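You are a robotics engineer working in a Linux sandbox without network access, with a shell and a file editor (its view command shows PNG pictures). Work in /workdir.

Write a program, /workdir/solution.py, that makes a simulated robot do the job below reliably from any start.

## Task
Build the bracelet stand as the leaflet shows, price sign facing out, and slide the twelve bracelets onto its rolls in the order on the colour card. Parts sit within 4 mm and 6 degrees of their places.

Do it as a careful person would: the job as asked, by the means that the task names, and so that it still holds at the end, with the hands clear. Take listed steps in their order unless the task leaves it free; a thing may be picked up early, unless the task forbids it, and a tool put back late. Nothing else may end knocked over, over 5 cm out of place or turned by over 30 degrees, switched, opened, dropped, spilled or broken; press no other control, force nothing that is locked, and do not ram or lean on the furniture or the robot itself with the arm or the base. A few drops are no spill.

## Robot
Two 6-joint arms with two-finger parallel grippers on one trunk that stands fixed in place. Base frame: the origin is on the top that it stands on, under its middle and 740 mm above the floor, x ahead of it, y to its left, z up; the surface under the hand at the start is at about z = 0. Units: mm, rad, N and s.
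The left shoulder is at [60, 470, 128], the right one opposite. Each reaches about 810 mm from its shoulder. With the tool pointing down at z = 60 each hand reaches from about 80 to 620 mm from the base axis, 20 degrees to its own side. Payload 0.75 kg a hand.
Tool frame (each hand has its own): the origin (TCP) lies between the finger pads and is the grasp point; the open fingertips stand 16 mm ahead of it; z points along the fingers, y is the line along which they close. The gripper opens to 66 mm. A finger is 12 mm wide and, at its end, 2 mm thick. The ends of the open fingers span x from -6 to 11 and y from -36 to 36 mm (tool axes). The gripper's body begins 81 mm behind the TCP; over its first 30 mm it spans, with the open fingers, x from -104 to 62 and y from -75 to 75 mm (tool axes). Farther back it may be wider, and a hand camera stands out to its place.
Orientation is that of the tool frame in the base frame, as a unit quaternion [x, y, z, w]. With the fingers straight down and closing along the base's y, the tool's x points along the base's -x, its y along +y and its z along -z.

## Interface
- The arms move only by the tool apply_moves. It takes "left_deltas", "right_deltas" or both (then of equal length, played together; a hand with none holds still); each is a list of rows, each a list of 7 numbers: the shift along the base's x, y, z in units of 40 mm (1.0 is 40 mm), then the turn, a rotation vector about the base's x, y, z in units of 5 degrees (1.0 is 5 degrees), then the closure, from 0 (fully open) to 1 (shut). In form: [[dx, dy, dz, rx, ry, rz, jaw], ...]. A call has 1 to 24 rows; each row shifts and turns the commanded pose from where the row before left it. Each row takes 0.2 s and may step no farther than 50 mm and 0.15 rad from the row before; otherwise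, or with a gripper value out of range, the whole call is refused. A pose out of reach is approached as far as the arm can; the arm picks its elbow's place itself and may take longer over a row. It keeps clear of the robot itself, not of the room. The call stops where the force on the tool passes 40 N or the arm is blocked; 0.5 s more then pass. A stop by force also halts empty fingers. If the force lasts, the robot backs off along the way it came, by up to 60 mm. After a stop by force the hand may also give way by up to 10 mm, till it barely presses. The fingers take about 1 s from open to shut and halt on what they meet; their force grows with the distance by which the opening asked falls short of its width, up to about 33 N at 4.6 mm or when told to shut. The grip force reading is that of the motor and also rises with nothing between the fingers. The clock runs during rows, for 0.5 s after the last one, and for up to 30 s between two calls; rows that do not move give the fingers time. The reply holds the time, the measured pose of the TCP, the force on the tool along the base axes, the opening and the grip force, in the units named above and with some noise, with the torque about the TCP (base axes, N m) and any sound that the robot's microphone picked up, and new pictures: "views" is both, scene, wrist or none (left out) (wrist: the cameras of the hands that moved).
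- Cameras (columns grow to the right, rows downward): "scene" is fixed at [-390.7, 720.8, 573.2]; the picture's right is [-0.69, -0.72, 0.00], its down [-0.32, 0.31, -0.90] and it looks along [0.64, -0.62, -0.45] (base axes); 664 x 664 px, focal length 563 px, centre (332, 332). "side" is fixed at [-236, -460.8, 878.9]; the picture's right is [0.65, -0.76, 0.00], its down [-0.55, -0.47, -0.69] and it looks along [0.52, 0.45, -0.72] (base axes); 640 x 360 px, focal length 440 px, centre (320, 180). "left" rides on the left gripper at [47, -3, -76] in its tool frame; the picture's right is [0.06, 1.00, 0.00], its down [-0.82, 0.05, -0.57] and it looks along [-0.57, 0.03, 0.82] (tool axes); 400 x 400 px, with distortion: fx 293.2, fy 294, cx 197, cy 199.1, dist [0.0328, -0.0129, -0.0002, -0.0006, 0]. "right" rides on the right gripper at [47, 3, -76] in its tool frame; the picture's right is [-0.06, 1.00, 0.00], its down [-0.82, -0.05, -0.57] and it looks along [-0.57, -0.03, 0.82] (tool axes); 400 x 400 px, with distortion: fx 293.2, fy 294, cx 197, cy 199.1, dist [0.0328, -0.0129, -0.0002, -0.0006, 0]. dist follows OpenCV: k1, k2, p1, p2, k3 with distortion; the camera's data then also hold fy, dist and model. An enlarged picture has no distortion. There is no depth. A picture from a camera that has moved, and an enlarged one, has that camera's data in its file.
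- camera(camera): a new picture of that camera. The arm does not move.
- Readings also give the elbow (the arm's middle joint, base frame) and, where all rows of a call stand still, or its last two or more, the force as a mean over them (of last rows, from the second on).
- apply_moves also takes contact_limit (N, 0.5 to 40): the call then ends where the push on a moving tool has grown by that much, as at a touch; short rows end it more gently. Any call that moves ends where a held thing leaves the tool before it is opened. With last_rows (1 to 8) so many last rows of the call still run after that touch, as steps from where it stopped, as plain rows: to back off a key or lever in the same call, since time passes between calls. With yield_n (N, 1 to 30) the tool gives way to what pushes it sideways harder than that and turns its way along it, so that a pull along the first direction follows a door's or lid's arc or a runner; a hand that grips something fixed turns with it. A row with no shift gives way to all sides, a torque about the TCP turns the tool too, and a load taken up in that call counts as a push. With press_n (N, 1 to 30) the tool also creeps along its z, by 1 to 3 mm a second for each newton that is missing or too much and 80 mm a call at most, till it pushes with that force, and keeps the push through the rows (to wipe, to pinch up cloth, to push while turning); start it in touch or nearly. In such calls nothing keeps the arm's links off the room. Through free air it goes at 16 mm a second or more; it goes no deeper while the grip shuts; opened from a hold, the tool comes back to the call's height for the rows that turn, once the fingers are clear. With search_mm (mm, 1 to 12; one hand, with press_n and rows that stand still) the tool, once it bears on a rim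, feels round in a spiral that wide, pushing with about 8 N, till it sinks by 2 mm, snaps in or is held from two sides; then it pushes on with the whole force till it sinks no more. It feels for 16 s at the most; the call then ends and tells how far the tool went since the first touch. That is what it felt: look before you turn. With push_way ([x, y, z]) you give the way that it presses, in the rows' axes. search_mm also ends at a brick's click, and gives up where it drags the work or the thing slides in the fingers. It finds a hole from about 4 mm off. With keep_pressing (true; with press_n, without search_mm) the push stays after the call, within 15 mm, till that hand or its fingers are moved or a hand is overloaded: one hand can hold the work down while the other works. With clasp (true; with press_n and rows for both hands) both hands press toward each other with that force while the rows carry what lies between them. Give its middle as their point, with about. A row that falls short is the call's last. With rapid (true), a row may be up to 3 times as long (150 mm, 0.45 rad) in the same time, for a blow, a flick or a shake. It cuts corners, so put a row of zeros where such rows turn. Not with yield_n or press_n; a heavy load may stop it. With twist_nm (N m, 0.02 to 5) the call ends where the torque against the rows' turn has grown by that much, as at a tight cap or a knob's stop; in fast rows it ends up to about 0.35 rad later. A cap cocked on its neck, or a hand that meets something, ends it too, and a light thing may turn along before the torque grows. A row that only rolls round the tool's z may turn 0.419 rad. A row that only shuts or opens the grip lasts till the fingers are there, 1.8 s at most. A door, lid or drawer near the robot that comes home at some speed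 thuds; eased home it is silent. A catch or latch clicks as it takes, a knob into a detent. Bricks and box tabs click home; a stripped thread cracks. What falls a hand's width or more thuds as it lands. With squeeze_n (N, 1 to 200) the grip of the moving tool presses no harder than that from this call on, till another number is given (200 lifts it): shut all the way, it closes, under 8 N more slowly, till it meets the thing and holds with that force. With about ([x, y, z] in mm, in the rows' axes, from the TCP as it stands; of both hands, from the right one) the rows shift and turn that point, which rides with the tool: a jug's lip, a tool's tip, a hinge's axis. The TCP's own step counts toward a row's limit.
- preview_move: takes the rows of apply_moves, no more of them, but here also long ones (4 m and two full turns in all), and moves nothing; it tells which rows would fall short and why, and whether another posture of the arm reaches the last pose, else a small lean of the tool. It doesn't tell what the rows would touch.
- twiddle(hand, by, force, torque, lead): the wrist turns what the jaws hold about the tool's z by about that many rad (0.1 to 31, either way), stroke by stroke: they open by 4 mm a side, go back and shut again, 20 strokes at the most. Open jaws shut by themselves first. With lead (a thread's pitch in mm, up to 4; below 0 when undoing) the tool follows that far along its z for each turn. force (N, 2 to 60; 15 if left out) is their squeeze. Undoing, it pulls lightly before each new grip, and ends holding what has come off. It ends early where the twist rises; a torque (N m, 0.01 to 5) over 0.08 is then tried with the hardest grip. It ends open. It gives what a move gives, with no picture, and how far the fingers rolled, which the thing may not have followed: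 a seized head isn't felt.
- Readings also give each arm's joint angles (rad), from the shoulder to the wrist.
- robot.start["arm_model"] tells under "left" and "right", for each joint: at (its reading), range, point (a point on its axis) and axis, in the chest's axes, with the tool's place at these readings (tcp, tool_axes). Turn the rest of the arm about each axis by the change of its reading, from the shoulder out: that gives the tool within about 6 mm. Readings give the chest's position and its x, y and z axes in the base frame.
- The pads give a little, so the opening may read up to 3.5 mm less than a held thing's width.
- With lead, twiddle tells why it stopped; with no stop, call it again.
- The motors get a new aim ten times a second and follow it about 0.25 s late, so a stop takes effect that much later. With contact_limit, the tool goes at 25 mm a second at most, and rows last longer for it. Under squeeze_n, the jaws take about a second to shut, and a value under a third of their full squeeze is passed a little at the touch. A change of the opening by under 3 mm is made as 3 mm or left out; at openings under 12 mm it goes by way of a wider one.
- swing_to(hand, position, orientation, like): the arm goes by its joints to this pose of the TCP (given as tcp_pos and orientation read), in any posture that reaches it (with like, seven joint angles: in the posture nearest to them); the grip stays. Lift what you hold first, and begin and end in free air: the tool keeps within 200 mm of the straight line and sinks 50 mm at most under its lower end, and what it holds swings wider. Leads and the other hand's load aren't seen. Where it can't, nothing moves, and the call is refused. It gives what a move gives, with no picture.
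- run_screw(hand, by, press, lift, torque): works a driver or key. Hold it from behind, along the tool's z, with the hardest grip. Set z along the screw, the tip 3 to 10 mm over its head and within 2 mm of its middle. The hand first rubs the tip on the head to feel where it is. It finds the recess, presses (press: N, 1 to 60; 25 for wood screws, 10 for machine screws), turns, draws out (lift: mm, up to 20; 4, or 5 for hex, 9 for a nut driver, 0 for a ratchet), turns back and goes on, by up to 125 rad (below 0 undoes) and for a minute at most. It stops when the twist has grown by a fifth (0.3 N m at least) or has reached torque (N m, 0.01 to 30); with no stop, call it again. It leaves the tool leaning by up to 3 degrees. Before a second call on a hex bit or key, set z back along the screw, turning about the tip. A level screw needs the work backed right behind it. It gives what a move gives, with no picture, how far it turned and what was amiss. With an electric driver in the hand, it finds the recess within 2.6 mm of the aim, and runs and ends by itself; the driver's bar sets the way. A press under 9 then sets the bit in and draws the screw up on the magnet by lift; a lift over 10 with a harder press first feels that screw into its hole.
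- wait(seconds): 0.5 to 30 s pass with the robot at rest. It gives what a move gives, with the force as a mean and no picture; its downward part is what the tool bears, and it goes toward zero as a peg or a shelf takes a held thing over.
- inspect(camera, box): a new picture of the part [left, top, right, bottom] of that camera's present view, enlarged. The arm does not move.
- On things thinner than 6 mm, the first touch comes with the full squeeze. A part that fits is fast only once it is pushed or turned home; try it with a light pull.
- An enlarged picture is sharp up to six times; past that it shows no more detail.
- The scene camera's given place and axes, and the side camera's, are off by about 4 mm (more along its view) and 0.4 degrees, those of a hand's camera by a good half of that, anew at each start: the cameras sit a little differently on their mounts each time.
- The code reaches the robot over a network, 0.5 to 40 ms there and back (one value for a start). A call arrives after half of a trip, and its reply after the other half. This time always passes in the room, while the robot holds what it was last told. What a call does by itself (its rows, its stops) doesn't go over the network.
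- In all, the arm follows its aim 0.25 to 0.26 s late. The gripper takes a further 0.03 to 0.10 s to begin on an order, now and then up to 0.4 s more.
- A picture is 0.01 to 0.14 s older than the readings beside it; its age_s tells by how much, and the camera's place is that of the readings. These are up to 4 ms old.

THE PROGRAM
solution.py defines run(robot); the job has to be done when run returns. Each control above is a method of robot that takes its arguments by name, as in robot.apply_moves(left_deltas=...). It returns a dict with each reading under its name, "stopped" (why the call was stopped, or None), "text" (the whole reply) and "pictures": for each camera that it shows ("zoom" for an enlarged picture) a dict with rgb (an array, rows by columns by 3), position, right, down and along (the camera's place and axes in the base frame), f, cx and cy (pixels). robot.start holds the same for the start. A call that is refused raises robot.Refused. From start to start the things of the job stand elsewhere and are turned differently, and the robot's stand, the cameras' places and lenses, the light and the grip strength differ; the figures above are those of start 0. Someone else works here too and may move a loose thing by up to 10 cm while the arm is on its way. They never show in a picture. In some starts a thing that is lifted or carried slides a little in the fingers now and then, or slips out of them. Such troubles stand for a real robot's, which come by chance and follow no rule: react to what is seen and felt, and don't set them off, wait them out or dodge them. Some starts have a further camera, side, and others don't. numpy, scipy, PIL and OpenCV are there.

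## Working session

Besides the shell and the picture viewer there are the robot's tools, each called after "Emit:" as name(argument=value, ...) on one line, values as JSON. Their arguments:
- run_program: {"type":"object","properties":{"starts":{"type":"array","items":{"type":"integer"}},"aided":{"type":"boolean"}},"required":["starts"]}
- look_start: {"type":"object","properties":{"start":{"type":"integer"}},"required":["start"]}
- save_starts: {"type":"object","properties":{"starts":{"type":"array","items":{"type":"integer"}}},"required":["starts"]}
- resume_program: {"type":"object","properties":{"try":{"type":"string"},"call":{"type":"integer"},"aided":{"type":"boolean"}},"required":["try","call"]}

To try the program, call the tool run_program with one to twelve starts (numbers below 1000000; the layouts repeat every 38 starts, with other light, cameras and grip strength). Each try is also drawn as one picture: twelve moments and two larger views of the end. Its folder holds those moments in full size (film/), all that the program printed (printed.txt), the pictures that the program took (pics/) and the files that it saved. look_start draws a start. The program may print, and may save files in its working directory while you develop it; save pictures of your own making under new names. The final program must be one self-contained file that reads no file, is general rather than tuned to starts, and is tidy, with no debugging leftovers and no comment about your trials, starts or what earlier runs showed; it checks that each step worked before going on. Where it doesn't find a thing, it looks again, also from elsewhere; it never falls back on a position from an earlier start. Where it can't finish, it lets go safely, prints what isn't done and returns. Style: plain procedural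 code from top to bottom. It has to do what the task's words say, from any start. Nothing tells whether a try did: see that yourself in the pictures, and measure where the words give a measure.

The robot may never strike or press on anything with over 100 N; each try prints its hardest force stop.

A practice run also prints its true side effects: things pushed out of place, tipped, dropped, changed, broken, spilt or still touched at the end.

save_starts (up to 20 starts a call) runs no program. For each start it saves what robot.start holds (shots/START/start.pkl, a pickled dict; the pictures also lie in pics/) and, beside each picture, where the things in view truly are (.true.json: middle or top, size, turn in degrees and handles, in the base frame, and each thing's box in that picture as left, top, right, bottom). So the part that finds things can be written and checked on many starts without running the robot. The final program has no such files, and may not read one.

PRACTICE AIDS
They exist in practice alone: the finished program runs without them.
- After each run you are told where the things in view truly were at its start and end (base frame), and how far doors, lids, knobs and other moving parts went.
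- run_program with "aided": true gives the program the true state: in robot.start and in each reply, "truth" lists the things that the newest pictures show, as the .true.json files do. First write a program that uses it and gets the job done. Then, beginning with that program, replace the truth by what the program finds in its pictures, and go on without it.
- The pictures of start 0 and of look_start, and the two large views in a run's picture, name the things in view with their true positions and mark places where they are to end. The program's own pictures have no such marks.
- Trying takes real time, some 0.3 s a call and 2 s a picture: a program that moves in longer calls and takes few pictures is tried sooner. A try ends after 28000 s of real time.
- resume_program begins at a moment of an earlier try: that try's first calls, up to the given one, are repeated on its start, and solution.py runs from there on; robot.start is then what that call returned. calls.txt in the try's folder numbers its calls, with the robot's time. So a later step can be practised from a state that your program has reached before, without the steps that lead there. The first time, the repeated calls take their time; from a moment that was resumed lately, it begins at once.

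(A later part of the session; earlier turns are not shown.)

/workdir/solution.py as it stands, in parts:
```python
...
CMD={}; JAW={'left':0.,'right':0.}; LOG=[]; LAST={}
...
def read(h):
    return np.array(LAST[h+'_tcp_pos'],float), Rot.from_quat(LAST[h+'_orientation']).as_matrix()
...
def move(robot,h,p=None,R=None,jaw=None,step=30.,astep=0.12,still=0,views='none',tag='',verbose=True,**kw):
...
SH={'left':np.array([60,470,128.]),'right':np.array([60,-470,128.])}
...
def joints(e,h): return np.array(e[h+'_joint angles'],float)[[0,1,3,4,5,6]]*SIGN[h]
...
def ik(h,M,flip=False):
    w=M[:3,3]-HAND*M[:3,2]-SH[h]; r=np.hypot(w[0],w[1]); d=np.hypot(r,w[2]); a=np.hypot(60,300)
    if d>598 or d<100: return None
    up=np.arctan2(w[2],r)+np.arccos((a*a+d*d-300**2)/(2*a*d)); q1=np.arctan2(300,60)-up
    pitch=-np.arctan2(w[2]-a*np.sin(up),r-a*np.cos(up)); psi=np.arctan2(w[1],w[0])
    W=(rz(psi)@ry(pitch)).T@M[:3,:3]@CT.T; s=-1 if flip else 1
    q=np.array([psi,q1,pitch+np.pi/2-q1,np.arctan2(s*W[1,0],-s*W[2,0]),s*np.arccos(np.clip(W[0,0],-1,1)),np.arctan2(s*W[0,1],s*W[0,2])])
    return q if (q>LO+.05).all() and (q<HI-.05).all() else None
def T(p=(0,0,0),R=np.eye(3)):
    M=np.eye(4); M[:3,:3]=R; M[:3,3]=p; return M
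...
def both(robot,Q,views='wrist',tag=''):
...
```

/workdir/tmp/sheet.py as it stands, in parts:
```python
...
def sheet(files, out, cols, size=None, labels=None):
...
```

```bash
kill -- -$(cat /tmp/bash_jobs.1000/9c90fad5875f/pid) 2>/dev/null; cd /workdir; ls; ls tmp runs; cat solution.py
```

```text
pics
runs
shots
solution.py
start0
tmp
runs:
002_start0
003_start1
004_start1
004_start13
004_start14
005_start0
006_start0
006_start12
006_start13
006_start17
006_start2
006_start43
006_start49
006_start56
006_start9

tmp:
a.png
b.png
calib.pkl
calib2.pkl
dev.py
explib.py
explib2.py
kin.py
log.pkl
m1.py
m2.py
m3.py
m4.py
m5.py
m6.py
m7.py
m8.py
mock.py
out.txt
sheet.py
import numpy as np, pickle, cv2, time
from scipy.spatial.transform import Rotation as Rot
np.set_printoptions(precision=1, suppress=True, linewidth=160)
CMD={}; JAW={'left':0.,'right':0.}; LOG=[]; LAST={}
def init(robot):
    LAST.update(robot.start)
    for h in ('left','right'):
        CMD[h]=read(h); JAW[h]=0.0 if robot.start[h+'_finger_gap']>60 else 1.0
def read(h):
    return np.array(LAST[h+'_tcp_pos'],float), Rot.from_quat(LAST[h+'_orientation']).as_matrix()
def rv(R): return Rot.from_matrix(R).as_rotvec()
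def tool(heading, tilt=0., roll=0.):
    D=np.diag([-1.,1,-1])
    return Rot.from_euler('z',heading,degrees=True).as_matrix()@Rot.from_euler('y',-tilt,degrees=True).as_matrix()@D@Rot.from_euler('z',roll,degrees=True).as_matrix()
def note(r,tag):
    LAST.update(r)
    LOG.append(dict(tag=tag,cmd=dict(CMD),**{k:v for k,v in r.items()}))
    return r
def move(robot,h,p=None,R=None,jaw=None,step=30.,astep=0.12,still=0,views='none',tag='',verbose=True,**kw):
    p0,R0=CMD[h]
    p=p0 if p is None else np.array(p,float); R=R0 if R is None else R
    if jaw is not None: JAW[h]=jaw
    d=p-p0; w=rv(R@R0.T)
    n=max(1,int(np.ceil(max(np.linalg.norm(d)/step,np.linalg.norm(w)/astep))))
    rows=[list(d/n/40)+list(np.degrees(w)/n/5)+[JAW[h]] for _ in range(n)]+[[0]*6+[JAW[h]]]*still
    CMD[h]=(p,R)
    while rows:
        part,rows=rows[:24],rows[24:]
        a={h+'_deltas':[[float(x) for x in r_] for r_ in part]}
        if not rows and views!='none': a['views']=views
        r=note(robot.apply_moves(**a,**kw),tag)
        if r['stopped']: print('STOPPED',r['stopped']); break
    q,Q=read(h)
    if verbose: print(tag,h,'cmd',p,'err',q-p,np.degrees(rv(Q@R.T)),'F',r[h+'_ft_force'],'gap',r[h+'_finger_gap'],'t',r['clock'])
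    return r
def save():
    pickle.dump(LOG,open('log.pkl','wb'))
def find(robot,name):
    return [t for t in robot.start['truth'] if name in t['name']]
SIGN={'left':np.array([-1,1,1,-1,1,-1.]),'right':np.ones(6)}
SH={'left':np.array([60,470,128.]),'right':np.array([60,-470,128.])}
LO=np.array([-3.05,-1.81,.035,-3.05,-1.83,-3.05]); HI=np.array([3.05,1.22,3.1,3.05,2.199,3.05])
CT=np.array([[0,0,1],[0,1,0],[-1,0,0.]]); HAND=199.7
def rx(a): c,s=np.cos(a),np.sin(a); return np.array([[1,0,0],[0,c,-s],[0,s,c]])
def ry(a): c,s=np.cos(a),np.sin(a); return np.array([[c,0,s],[0,1,0],[-s,0,c]])
def rz(a): c,s=np.cos(a),np.sin(a); return np.array([[c,-s,0],[s,c,0],[0,0,1]])
def joints(e,h): return np.array(e[h+'_joint angles'],float)[[0,1,3,4,5,6]]*SIGN[h]
def fk(h,q,full=False):
    R1=rz(q[0])@ry(q[1]); el=SH[h]+R1@[60,0,300]; R2=R1@ry(q[2]-np.pi/2); wr=el+300*R2[:,0]
    R3=R2@rx(q[3]); R4=R3@ry(q[4]); R=R4@rx(q[5])@CT
    M=np.eye(4); M[:3,:3]=R; M[:3,3]=wr+HAND*R[:,2]
    if full: return M,el,wr,[np.array([0,0,1.]),R1[:,1],R1[:,1],R2[:,0],R3[:,1],R[:,2]]
    return M
def ik(h,M,flip=False):
    w=M[:3,3]-HAND*M[:3,2]-SH[h]; r=np.hypot(w[0],w[1]); d=np.hypot(r,w[2]); a=np.hypot(60,300)
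    if d>598 or d<100: return None
    up=np.arctan2(w[2],r)+np.arccos((a*a+d*d-300**2)/(2*a*d)); q1=np.arctan2(300,60)-up
    pitch=-np.arctan2(w[2]-a*np.sin(up),r-a*np.cos(up)); psi=np.arctan2(w[1],w[0])
    W=(rz(psi)@ry(pitch)).T@M[:3,:3]@CT.T; s=-1 if flip else 1
    q=np.array([psi,q1,pitch+np.pi/2-q1,np.arctan2(s*W[1,0],-s*W[2,0]),s*np.arccos(np.clip(W[0,0],-1,1)),np.arctan2(s*W[0,1],s*W[0,2])])
    return q if (q>LO+.05).all() and (q<HI-.05).all() else None
def T(p=(0,0,0),R=np.eye(3)):
    M=np.eye(4); M[:3,:3]=R; M[:3,3]=p; return M
def goq(robot,h,q,views='none',tag='',jaw=None,speed=1.,still=0):
    if jaw is not None: JAW[h]=jaw
    q0=ik(h,T(*CMD[h]))
    if q0 is None: q0=joints(LAST,h)
    n=1
    while True:
        P=[T(*CMD[h])]+[fk(h,q0+(q-q0)*s) for s in np.linspace(0,1,n+1)[1:]]
        rows=[np.r_[(b[:3,3]-a[:3,3])/40,np.degrees(rv(b[:3,:3]@a[:3,:3].T))/5,JAW[h]] for a,b in zip(P,P[1:])]
        if max(max(np.linalg.norm(r[:3]),np.linalg.norm(r[3:6])/1.5) for r in rows)<speed: break
        n+=1
    rows=[r.tolist() for r in rows]+[[0]*6+[JAW[h]]]*still; CMD[h]=(P[-1][:3,3],P[-1][:3,:3])
    while rows:
        part,rows=rows[:24],rows[24:]
        a={h+'_deltas':part}
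        if not rows and views!='none': a['views']=views
        r=note(robot.apply_moves(**a),tag)
        if r['stopped']: print('STOPPED',r['stopped']); break
        if 'out of reach' in r['text']: print([l for l in r['text'].split('\n') if 'out of reach' in l])
    return r
import builtins
OUT=open('out.txt','w')
def print(*a): builtins.print(*a,file=OUT,flush=True)
def lookq(h,target,dist,az,el):
    """tool pose whose camera looks at target from azimuth az (direction of view), elevation el"""
    R=tool(az,90-el-25); ax=R@np.array([-.4226,0,.9063]); cam=np.array(target,float)-dist*ax
    return ik(h,T(cam-R@[47,0,-76],R))
def zoom(robot,cam,P,size,tag=''):
    p=LASTPIC[cam]; d=np.array(P,float)-p['position']; z=d@p['along']
    u,v=p['cx']+p['f']*(d@p['right'])/z,p['cy']+p['f']*(d@p['down'])/z; s=size/2*p['f']/z
    H,W=p['rgb'].shape[:2]
    return note(robot.inspect(camera=cam,box=[int(max(0,u-s)),int(max(0,v-s)),int(min(W,u+s)),int(min(H,v+s))]),tag)
LASTPIC={}
_note=note
def note(r,tag):
    LASTPIC.update(r.get('pictures') or {}); return _note(r,tag)
def both(robot,Q,views='wrist',tag=''):
    rows={}; n=1
    q0={h:ik(h,T(*CMD[h])) for h in Q}
    q0={h:joints(LAST,h) if q0[h] is None else q0[h] for h in Q}
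    while True:
        for h in Q:
            P=[T(*CMD[h])]+[fk(h,q0[h]+(Q[h]-q0[h])*s) for s in np.linspace(0,1,n+1)[1:]]
            rows[h]=[np.r_[(b[:3,3]-a[:3,3])/40,np.degrees(rv(b[:3,:3]@a[:3,:3].T))/5,JAW[h]].tolist() for a,b in zip(P,P[1:])]
        if max(max(np.linalg.norm(r[:3]),np.linalg.norm(r[3:6])/1.5) for h in Q for r in rows[h])<1: break
        n+=1
    for h in Q: M=fk(h,Q[h]); CMD[h]=(M[:3,3],M[:3,:3]); rows[h]+=[[0]*6+[JAW[h]]]*2
    for i in range(0,n+2,24):
        a={h+'_deltas':rows[h][i:i+24] for h in Q}
        if i+24>=n+2 and views!='none': a['views']=views
        r=note(robot.apply_moves(**a),tag)
        if r['stopped'] or 'out of reach' in r['text']: print('TROUBLE',r['text'])
def survey(h,psi,r,pitch,H):
    s=1 if h=='right' else -1
    R=tool(s*psi,55-pitch); cam=SH[h]*[1,1,0]+[r*np.cos(np.radians(psi)),s*r*np.sin(np.radians(psi)),H]
    return ik(h,T(cam-R@[47,0,-76],R))
def run(robot):
    init(robot); note(robot.start,'start'); rng=np.random.default_rng(1)
    base=np.array(find(robot,'base')[0]['centre'])
    for h in SH: move(robot,h,CMD[h][0]*[1,1,0]+[-30,0,290],verbose=False)
    for k,(psi,r,pitch,H) in enumerate([(56,170,72,350),(25,170,72,350),(-12,170,72,350),(-3,340,62,350),(22,340,62,350),(45,340,62,350)]):
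        both(robot,{h:survey(h,psi,r,pitch,H) for h in SH},tag='survey')
        if k==1 and robot.start['left_tcp_pos'][1]>380:
            for g in (55,42,22,16,0,66):
                for h in SH: JAW[h]=1-g/66
                note(robot.apply_moves(left_deltas=[[0]*6+[JAW[h]]]*4,right_deltas=[[0]*6+[JAW[h]]]*4,views='wrist'),'gap')
                if g in(0,66): note(robot.inspect(camera='left',box=[137,100,257,220] if g==0 else [70,60,330,320]),'tip')
    PARK={h:survey(h,5,200,55,400) for h in SH}
    both(robot,PARK,'none')
    for h in SH:
        C=[]
        for az in range(-180,180,15):
          for el in (45,60,75,88):
            for roll in (-90,-45,0,45,90):
              for dist in (300,400):
                R=tool(az,90-el-25); ax=R@np.array([-.4226,0,.9063]); R=Rot.from_rotvec(ax*np.radians(roll)).as_matrix()@R
                M=T(base-dist*ax-R@[47,0,-76],R); q=ik(h,M)
                if q is None or q[4]<.4 or abs(q[3])>1.8 or abs(q[5])>2.4: continue
                pts=np.array([M[:3,3]+M[:3,:3]@c for c in ([0,0,16],[-104,0,-110],[62,75,-90],[62,-75,-90],[0,0,-250])])
                if (pts[:,2]<225).any() or (pts[:,0]>560).any() or (np.hypot(pts[:,0],pts[:,1])<150).any(): continue
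                C.append(q)
        C=np.array(C); ch=[PARK[h]]; w=np.array([2,1.5,1.5,1,1.5,.6])
        for k in range(5): ch.append(C[np.min([np.linalg.norm((C-c)*w,axis=1) for c in ch],0).argmax()])
        print(h,len(C))
        for q in sorted(ch[1:],key=lambda q:q[5]):
            q0=ik(h,T(*CMD[h]))
            if min(fk(h,q0+(q-q0)*s)[2,3] for s in np.linspace(0,1,9))<220: both(robot,{h:PARK[h]},'none')
            both(robot,{h:q},tag='calib')
        both(robot,{h:PARK[h]},'none')
    save()
```

```bash
cd /workdir; cat tmp/kin.py; cat tmp/dev.py; cat tmp/mock.py; cat tmp/sheet.py
```

```text
SIGN={'left':np.array([-1,1,1,-1,1,-1.]),'right':np.ones(6)}
SH={'left':np.array([60,470,128.]),'right':np.array([60,-470,128.])}
LO=np.array([-3.05,-1.81,.035,-3.05,-1.83,-3.05]); HI=np.array([3.05,1.22,3.1,3.05,2.199,3.05])
CT=np.array([[0,0,1],[0,1,0],[-1,0,0.]]); HAND=199.7
def rx(a): c,s=np.cos(a),np.sin(a); return np.array([[1,0,0],[0,c,-s],[0,s,c]])
def ry(a): c,s=np.cos(a),np.sin(a); return np.array([[c,0,s],[0,1,0],[-s,0,c]])
def rz(a): c,s=np.cos(a),np.sin(a); return np.array([[c,-s,0],[s,c,0],[0,0,1]])
def joints(e,h): return np.array(e[h+'_joint angles'],float)[[0,1,3,4,5,6]]*SIGN[h]
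def fk(h,q,full=False):
    R1=rz(q[0])@ry(q[1]); el=SH[h]+R1@[60,0,300]; R2=R1@ry(q[2]-np.pi/2); wr=el+300*R2[:,0]
    R3=R2@rx(q[3]); R4=R3@ry(q[4]); R=R4@rx(q[5])@CT
    M=np.eye(4); M[:3,:3]=R; M[:3,3]=wr+HAND*R[:,2]
    if full: return M,el,wr,[np.array([0,0,1.]),R1[:,1],R1[:,1],R2[:,0],R3[:,1],R[:,2]]
    return M
def ik(h,M,flip=False):
    w=M[:3,3]-HAND*M[:3,2]-SH[h]; r=np.hypot(w[0],w[1]); d=np.hypot(r,w[2]); a=np.hypot(60,300)
    if d>598 or d<100: return None
    up=np.arctan2(w[2],r)+np.arccos((a*a+d*d-300**2)/(2*a*d)); q1=np.arctan2(300,60)-up
    pitch=-np.arctan2(w[2]-a*np.sin(up),r-a*np.cos(up)); psi=np.arctan2(w[1],w[0])
    W=(rz(psi)@ry(pitch)).T@M[:3,:3]@CT.T; s=-1 if flip else 1
    q=np.array([psi,q1,pitch+np.pi/2-q1,np.arctan2(s*W[1,0],-s*W[2,0]),s*np.arccos(np.clip(W[0,0],-1,1)),np.arctan2(s*W[0,1],s*W[0,2])])
    return q if (q>LO+.05).all() and (q<HI-.05).all() else None
import numpy as np, pickle, cv2, json, sys
from scipy.spatial.transform import Rotation as Rot
from scipy.optimize import least_squares
from scipy.ndimage import map_coordinates, gaussian_filter1d
np.set_printoptions(precision=2, suppress=True, linewidth=170)
sys.path.insert(0,'/workdir/tmp')
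from sheet import sheet
def T(p=(0,0,0),R=np.eye(3)):
    M=np.eye(4); M[:3,:3]=R; M[:3,3]=p; return M
def Tz(x,y,z,deg): return T((x,y,z),Rot.from_euler('z',deg,degrees=True).as_matrix())
def ap(M,P): return np.asarray(P,float)@M[:3,:3].T+M[:3,3]
inv=np.linalg.inv
def expT(v): return T(v[:3],Rot.from_rotvec(v[3:6]).as_matrix())
def logT(M): return np.r_[M[:3,3],Rot.from_matrix(M[:3,:3]).as_rotvec()]
def camT(p):
    R=np.c_[p['right'],p['down'],p['along']]; u,s,v=np.linalg.svd(R); return T(p['position'],u@v)
def proj(p,Pc):
    x=Pc[...,0]/Pc[...,2]; y=Pc[...,1]/Pc[...,2]
    if 'dist' in p:
        k1,k2,p1,p2,k3=p['dist']; r=x*x+y*y; s=1+k1*r+k2*r*r
        x,y=x*s+2*p1*x*y+p2*(r+2*x*x), y*s+p1*(r+2*y*y)+2*p2*x*y
    return np.stack([p['f']*x+p['cx'],p.get('fy',p['f'])*y+p['cy']],-1)
def ray(p,uv):
    uv=np.asarray(uv,float).reshape(-1,1,2)
    K=np.array([[p['f'],0,p['cx']],[0,p.get('fy',p['f']),p['cy']],[0,0,1]])
    n=cv2.undistortPoints(uv,K,np.array(p.get('dist',np.zeros(5)),float)).reshape(-1,2)
    return np.c_[n,np.ones(len(n))]
def loadpic(path):
    p=json.load(open(path[:-4]+'.json')); p={k:(np.array(v) if isinstance(v,list) else v) for k,v in p.items()}
    p['rgb']=cv2.imread(path)[...,::-1].copy(); return p
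def toolT(e,h): return T(e[h+'_tcp_pos'],Rot.from_quat(e[h+'_orientation']).as_matrix())
def rect(cx,cy,w,l,z):
    c=[(cx-w/2,cy-l/2,z),(cx+w/2,cy-l/2,z),(cx+w/2,cy+l/2,z),(cx-w/2,cy+l/2,z)]
    return [(c[i],c[(i+1)%4]) for i in range(4)]
def boxedges(c,s,eye):
    """visible edges of a box seen from eye (object frame)"""
    c=np.array(c,float); h=np.array(s,float)/2; out=[]
    for a in range(3):
        b,d=(a+1)%3,(a+2)%3
        for sb in(-1,1):
            for sd in(-1,1):
                if sb*(eye[b]-c[b])>h[b] or sd*(eye[d]-c[d])>h[d]:
                    p=c.copy();p[b]+=sb*h[b];p[d]+=sd*h[d];q=p.copy();p[a]-=h[a];q[a]+=h[a];out.append((p,q))
    return out
def draw(p,segs,M,scale=2,col=(0,255,0),img=None):
    im=cv2.resize(p['rgb'][...,::-1],None,fx=scale,fy=scale,interpolation=cv2.INTER_CUBIC) if img is None else img
    for a,b in segs:
        P=ap(M,np.linspace(a,b,12)); P=P[P[:,2]>5]
        if len(P)>1: cv2.polylines(im,[np.int32(((proj(p,P)+.5)*scale-.5)*16)],False,col,1,cv2.LINE_AA,4)
    return im
def search(p,uv,n,L):
    img=p.setdefault('f32',p['rgb'].astype(np.float32))
    s=np.arange(-L-2,L+2.01,.5); t=np.c_[-n[:,1],n[:,0]]
    prof=0
    for k in(-1.5,0,1.5):
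        Q=(uv+k*t)[:,None]+s[None,:,None]*n[:,None]
        prof=prof+cv2.remap(img,Q[...,0].astype(np.float32),Q[...,1].astype(np.float32),cv2.INTER_CUBIC,borderMode=cv2.BORDER_REPLICATE)/3
    g=np.linalg.norm(gaussian_filter1d(prof,1.2,axis=1,order=1),axis=2)*2
    w=g*np.exp(-.5*(s/(L*.8))**2); w[:,:3]=0; w[:,-3:]=0
    w[:,1:-1]*=(g[:,1:-1]>=g[:,:-2])&(g[:,1:-1]>=g[:,2:])
    i=np.clip(w.argmax(1),1,len(s)-2); r=np.arange(len(i))
    a,b,c=g[r,i-1],g[r,i],g[r,i+1]
    return s[i]+.5*np.clip(.5*(a-c)/(a-2*b+c-1e-9),-1,1), np.where(w[r,i]>0,b,0)
def fingermask(p):
    m=(p['rgb'].max(2)<75)&(np.ptp(p['rgb'].astype(int),axis=2)<24)
    m=cv2.morphologyEx(m.astype(np.uint8),cv2.MORPH_OPEN,np.ones((5,5),np.uint8))
    n,l=cv2.connectedComponents(m); ids=set(l[-5:].ravel())-{0}
    return cv2.dilate(np.isin(l,list(ids)).astype(np.uint8),np.ones((13,13),np.uint8))
def samples(p,segs,M,mask=None,step=5):
    I=[];S=[]
    for k,(a,b) in enumerate(segs):
        A=ap(M,[a,b])
        if A[:,2].min()<10: continue
        u=proj(p,A); n=int(min(80,np.linalg.norm(u[0]-u[1])/step))
        if n<1: continue
        ln=np.linalg.norm(u[0]-u[1]); m=min(.4,3/ln)
        for s in np.linspace(m,1-m,n+1): I.append(k);S.append(s)
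    I=np.array(I);S=np.array(S); E=np.array(segs,float)
    P=E[I,0]+(E[I,1]-E[I,0])*S[:,None]; D=E[I,1]-E[I,0]
    uv=proj(p,ap(M,P)); t=proj(p,ap(M,P+D*1e-3))-uv; t/=np.linalg.norm(t,axis=1)[:,None]
    h,w=p['rgb'].shape[:2]; ok=(uv[:,0]>4)&(uv[:,0]<w-5)&(uv[:,1]>4)&(uv[:,1]<h-5)
    if mask is not None: ok[ok]=mask[uv[ok,1].astype(int),uv[ok,0].astype(int)]==0
    return I[ok],S[ok],uv[ok],np.c_[-t[ok,1],t[ok,0]]
def pts(segs,I,S):
    E=np.array(segs,float); return E[I,0]+(E[I,1]-E[I,0])*S[:,None]
def fitpose(p,segf,M,mask=None,Ls=(12,8,5,3,2,2)):
    for L in Ls:
        segs=segf(inv(M)[:3,3]); I,S,uv,n=samples(p,segs,M,mask)
        d,g=search(p,uv,n,L); ok=g>3; P=pts(segs,I,S)[ok]; tgt=(uv+d[:,None]*n)[ok]; n=n[ok]
        f=lambda v:((proj(p,ap(M@expT(v),P))-tgt)*n).sum(1)
        r=least_squares(f,np.zeros(6),loss='cauchy',f_scale=L/5,x_scale=[1,1,1,.01,.01,.01]); M=M@expT(r.x)
    return M,dict(I=I[ok],S=S[ok],tgt=tgt,n=n,res=r.fun,eye=inv(M)[:3,3],segs=segs)
import sys, pickle, json, runpy, numpy as np, os
from scipy.spatial.transform import Rotation as Rot
exec(open('/workdir/tmp/kin.py').read())
class Robot:
    class Refused(Exception): pass
    def __init__(s,n):
        s.start=pickle.load(open(f'/workdir/shots/{n}/start.pkl','rb'))
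        s.start['truth']=json.load(open(f'/workdir/shots/{n}/pics/000_scene.true.json'))['things']; s.r=dict(s.start); s.n=0
        s.M={}
        for h in SH:
            M=np.eye(4); M[:3,3]=s.start[h+'_tcp_pos']; M[:3,:3]=Rot.from_quat(s.start[h+'_orientation']).as_matrix(); s.M[h]=M
    def apply_moves(s,views=None,**k):
        for h in SH:
            rows=k.get(h+'_deltas') or []
            assert len(rows)<=24
            for r in rows:
                assert np.linalg.norm(r[:3])<=1.25 and np.linalg.norm(r[3:6])*5<=np.degrees(.15)
                s.M[h][:3,3]+=np.array(r[:3])*40; s.M[h][:3,:3]=Rot.from_rotvec(np.radians(r[3:6])*5).as_matrix()@s.M[h][:3,:3]
            s.r[h+'_tcp_pos']=s.M[h][:3,3].tolist(); s.r[h+'_orientation']=Rot.from_matrix(s.M[h][:3,:3]).as_quat().tolist()
            q=ik(h,s.M[h])
            if q is not None: s.r[h+'_joint angles']=np.insert(q*SIGN[h],2,0).tolist()
        s.n+=1; return dict(s.r)
    def camera(s,camera): return dict(s.r)
    def inspect(s,camera,box): return dict(s.r)
os.chdir('/workdir/tmp')
for n in sys.argv[1:]:
    r=Robot(n); runpy.run_path('/workdir/solution.py')['run'](r); print(n,'ok',r.n,open('out.txt').read()[-200:])
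import sys, cv2, numpy as np
def sheet(files, out, cols, size=None, labels=None):
    ims=[cv2.imread(f) if isinstance(f,str) else f for f in files]
    if size: ims=[cv2.resize(i,(size,int(i.shape[0]*size/i.shape[1])),interpolation=cv2.INTER_AREA) for i in ims]
    h=max(i.shape[0] for i in ims); w=max(i.shape[1] for i in ims)
    rows=(len(ims)+cols-1)//cols
    S=np.zeros((rows*h,cols*w,3),np.uint8)
    for k,i in enumerate(ims):
        r,c=divmod(k,cols); S[r*h:r*h+i.shape[0],c*w:c*w+i.shape[1]]=i
        lab = labels[k] if labels else (files[k].split('/')[-1][:-4] if isinstance(files[k],str) else str(k))
        cv2.putText(S,str(lab),(c*w+4,r*h+14),0,0.45,(0,255,255),1)
    cv2.imwrite(out,S)
if __name__=='__main__':
    sheet(sys.argv[4:], sys.argv[1], int(sys.argv[2]), int(sys.argv[3]) or None)
```

```bash
cd /workdir; python3 - <<'EOF'
s=open('solution.py').read()
s=s.replace("""        if max(max(np.linalg.norm(r[:3]),np.linalg.norm(r[3:6])/1.5) for h in Q for r in rows[h])<1: break
        n+=1""","""        if max(max(np.linalg.norm(r[:3]),np.linalg.norm(r[3:6])/1.5) for h in Q for r in rows[h])<1: break
        n+=1
        assert n<70,(q0,Q,CMD)""")
open('solution.py','w').write(s)
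EOF
timeout 100 python3 tmp/mock.py 13 0 2 5 9 11 12 17 18 2>&1 | tail -20
```

```text
right 25

0 ok 22 left 47
right 17

Traceback (most recent call last):
  File "/workdir/tmp/mock.py", line 27, in <module>
    r=Robot(n); runpy.run_path('/workdir/solution.py')['run'](r); print(n,'ok',r.n,open('out.txt').read()[-200:])
                ~~~~~~~~~~~~~~~~~~~~~~~~~~~~~~~~~~~~~~~~~~~~~^^^
  File "/workdir/solution.py", line 125, in run
    both(robot,{h:survey(h,psi,r,pitch,H) for h in SH},tag='survey')
    ~~~~^^^^^^^^^^^^^^^^^^^^^^^^^^^^^^^^^^^^^^^^^^^^^^^^^^^^^^^^^^^^
  File "/workdir/solution.py", line 109, in both
    assert n<70,(q0,Q,CMD)
           ^^^^
AssertionError: ({'left': array([-0.9, -0.1,  1.4,  0. ,  1.8, -0.9]), 'right': array([1. , 0.6, 0.7, 0. , 1.9, 1. ])}, {'left': array([-1. , -0.4,  1.8, -0. ,  1.9, -0. ]), 'right': array([ 1. , -0.4,  1.8,  0. ,  1.9,  0. ])}, {'left': (array([261. , 201.3, 290. ]), array([[-1.,  0., -0.],
       [ 0.,  1.,  0.],
       [ 0.,  0., -1.]])), 'right': (array([319.3, -52.9, 290. ]), array([[-1., -0., -0.],
       [-0.,  1., -0.],
       [ 0., -0., -1.]]))})
```

```bash
cd /workdir; python3 - <<'EOF'
s=open('solution.py').read()
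s=s.replace("""    for h in SH: move(robot,h,CMD[h][0]*[1,1,0]+[-30,0,290],verbose=False)
""","""    both(robot,{h:joints(LAST,h)+[0,-.2,.05,0,0,0] for h in SH},'none')
""")
open('solution.py','w').write(s)
EOF
timeout 200 python3 tmp/mock.py 13 0 2 5 9 11 12 17 18 2>&1 | tr '\n' ' '
```

```text
13 ok 27 left 91 right 25  0 ok 21 left 47 right 17  2 ok 22 left 46 right 52  Traceback (most recent call last):   File "/workdir/tmp/mock.py", line 27, in <module>     r=Robot(n); runpy.run_path('/workdir/solution.py')['run'](r); print(n,'ok',r.n,open('out.txt').read()[-200:])                 ~~~~~~~~~~~~~~~~~~~~~~~~~~~~~~~~~~~~~~~~~~~~~^^^   File "/workdir/solution.py", line 125, in run     both(robot,{h:survey(h,psi,r,pitch,H) for h in SH},tag='survey')     ~~~~^^^^^^^^^^^^^^^^^^^^^^^^^^^^^^^^^^^^^^^^^^^^^^^^^^^^^^^^^^^^   File "/workdir/solution.py", line 109, in both     assert n<70,(q0,Q,CMD)            ^^^^ AssertionError: ({'left': array([-0.4, -0.4,  1.5, -0. ,  1.9, -0.4]), 'right': array([1.1, 0.8, 0.3, 0. , 2. , 1.1])}, {'left': array([-1. , -0.4,  1.8, -0. ,  1.9, -0. ]), 'right': array([ 1. , -0.4,  1.8,  0. ,  1.9,  0. ])}, {'left': (array([268.5, 369.1, 376.5]), array([[-1. ,  0. ,  0.1],        [-0. ,  1. , -0.1],        [-0.1, -0.1, -1. ]])), 'right': (array([277.8, -18.1, 297.7]), array([[-1. , -0. ,  0. ],        [-0. ,  1. ,  0.1],        [-0. ,  0.1, -1. ]]))}) 
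```

```bash
cd /workdir; python3 - <<'EOF'
s=open('solution.py').read()
s=s.replace("""    q0={h:ik(h,T(*CMD[h])) for h in Q}
    q0={h:joints(LAST,h) if q0[h] is None else q0[h] for h in Q}
""","""    q0={h:QC.get(h,joints(LAST,h)) for h in Q}; QC.update(Q)
""").replace("LASTPIC={}","LASTPIC={}; QC={}")
s=s.replace("for k,(psi,r,pitch,H) in enumerate([(56,","for k,(psi,r,pitch,H) in enumerate([(56,")
open('solution.py','w').write(s)
EOF
timeout 200 python3 tmp/mock.py 13 0 2 5 9 11 12 17 18 2>&1 | tr '\n' ' '
```

```text
13 ok 27 left 91 right 25  0 ok 21 left 47 right 17  2 ok 22 left 46 right 52  5 ok 22 left 116 right 20  9 ok 21 left 75 right 41  11 ok 21 left 48 right 35  12 ok 23 left 50 right 46  17 ok 21 left 27 right 82  18 ok 20 left 17 right 19  
```

Emit:
run_program(starts=[13], aided=true)

```text
start 13: the program ran to its end; ended at 69 s after 29 calls; force stops 0; side effects: none; picture: runs/007_start13/film.png
truly, at the start (base frame, mm): weighted stand base middle [395.0, 100.0, 15.0], turned -90.0 degrees; short oak post middle [490.0, 318.0, 57.0], turned -90.0 degrees; velvet roll middle [395.0, -150.0, 21.0], turned -90.0 degrees; studded bracelet middle [305.0, 530.0, 10.0], turned -124.0 degrees; studded bracelet middle [531.0, 469.0, 10.0], turned 72.0 degrees; studded bracelet middle [398.0, 253.0, 10.0], turned 109.0 degrees; studded bracelet middle [470.0, -13.0, 10.0], turned 94.0 degrees; studded bracelet middle [366.0, -321.0, 10.0], turned 137.0 degrees; studded bracelet middle [326.0, -25.0, 10.0], turned -150.0 degrees; tall oak post middle [490.0, 382.0, 95.0], turned -90.0 degrees; velvet roll middle [469.0, -202.0, 21.0], turned -80.0 degrees; studded bracelet middle [574.0, 276.0, 10.0], turned 102.0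 degrees; studded bracelet middle [395.0, 344.0, 10.0], turned 59.0 degrees; studded bracelet middle [163.0, 216.0, 10.0], turned -73.0 degrees; studded bracelet middle [190.0, -288.0, 10.0], turned 56.0 degrees; studded bracelet middle [182.0, -88.0, 10.0], turned 179.0 degrees
truly, at the end (base frame, mm): weighted stand base middle [395.0, 100.0, 15.0], turned -90.0 degrees; short oak post middle [490.0, 318.0, 57.0], turned -90.0 degrees; velvet roll middle [395.0, -150.0, 21.0], turned -90.0 degrees; studded bracelet middle [305.0, 530.0, 10.0], turned -124.0 degrees; studded bracelet middle [531.0, 469.0, 10.0], turned 72.0 degrees; studded bracelet middle [398.0, 253.0, 10.0], turned 109.0 degrees; studded bracelet middle [470.0, -13.0, 10.0], turned 94.0 degrees; studded bracelet middle [366.0, -321.0, 10.0], turned 137.0 degrees; studded bracelet middle [326.0, -25.0, 10.0], turned -150.0 degrees; tall oak post middle [490.0, 382.0, 95.0], turned -90.0 degrees; velvet roll middle [469.0, -202.0, 21.0], turned -80.0 degrees; studded bracelet middle [574.0, 276.0, 10.0], turned 102.0 degrees; studded bracelet middle [395.0, 344.0, 10.0], turned 59.0 degrees; studded bracelet middle [163.0, 216.0, 10.0], turned -73.0 degrees; studded bracelet middle [190.0, -288.0, 10.0], turned 56.0 degrees; studded bracelet middle [182.0, -88.0, 10.0], turned 179.0 degrees
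```

```bash
cd /workdir; cat runs/007_start13/out.txt; ls runs/007_start13/pics | tr '\n' ' '; python3 - <<'EOF'
import sys,pickle; sys.path.insert(0,'tmp')
from sheet import sheet
L=pickle.load(open('runs/007_start13/log.pkl','rb'))
ims=[];lab=[]
for e in L:
    if e['tag']=='survey':
        for h in ('left','right'):
            p=(e.get('pictures') or {}).get(h)
            if p: ims.append(p['rgb'][...,::-1].copy()); lab.append(h)
sheet(ims[0::2]+ims[1::2],'tmp/a.png',4,400,lab[0::2]+lab[1::2])
EOF
```

```text
left 91
right 25
000_left.json 000_left.png 000_right.json 000_right.png 000_scene.json 000_scene.png 000_side.json 000_side.png 002_left.json 002_left.png 002_right.json 002_right.png 003_left.json 003_left.png 003_right.json 003_right.png 005_left.json 005_left.png 005_right.json 005_right.png 006_left.json 006_left.png 006_right.json 006_right.png 007_left.json 007_left.png 007_right.json 007_right.png 008_left.json 008_left.png 008_right.json 008_right.png 010_left.json 010_left.png 010_right.json 010_right.png 011_zoom.json 011_zoom.png 012_left.json 012_left.png 012_right.json 012_right.png 013_zoom.json 013_zoom.png 014_left.json 014_left.png 014_right.json 014_right.png 016_left.json 016_left.png 016_right.json 016_right.png 017_left.json 017_left.png 017_right.json 017_right.png 018_left.json 018_left.png 018_right.json 018_right.png 021_left.json 021_left.png 023_left.json 023_left.png 024_left.json 024_left.png 026_left.json 026_left.png 027_left.json 027_left.png 032_right.json 032_right.png 034_right.json 034_right.png 035_right.json 035_right.png 036_right.json 036_right.png 038_right.json 038_right.png 
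```

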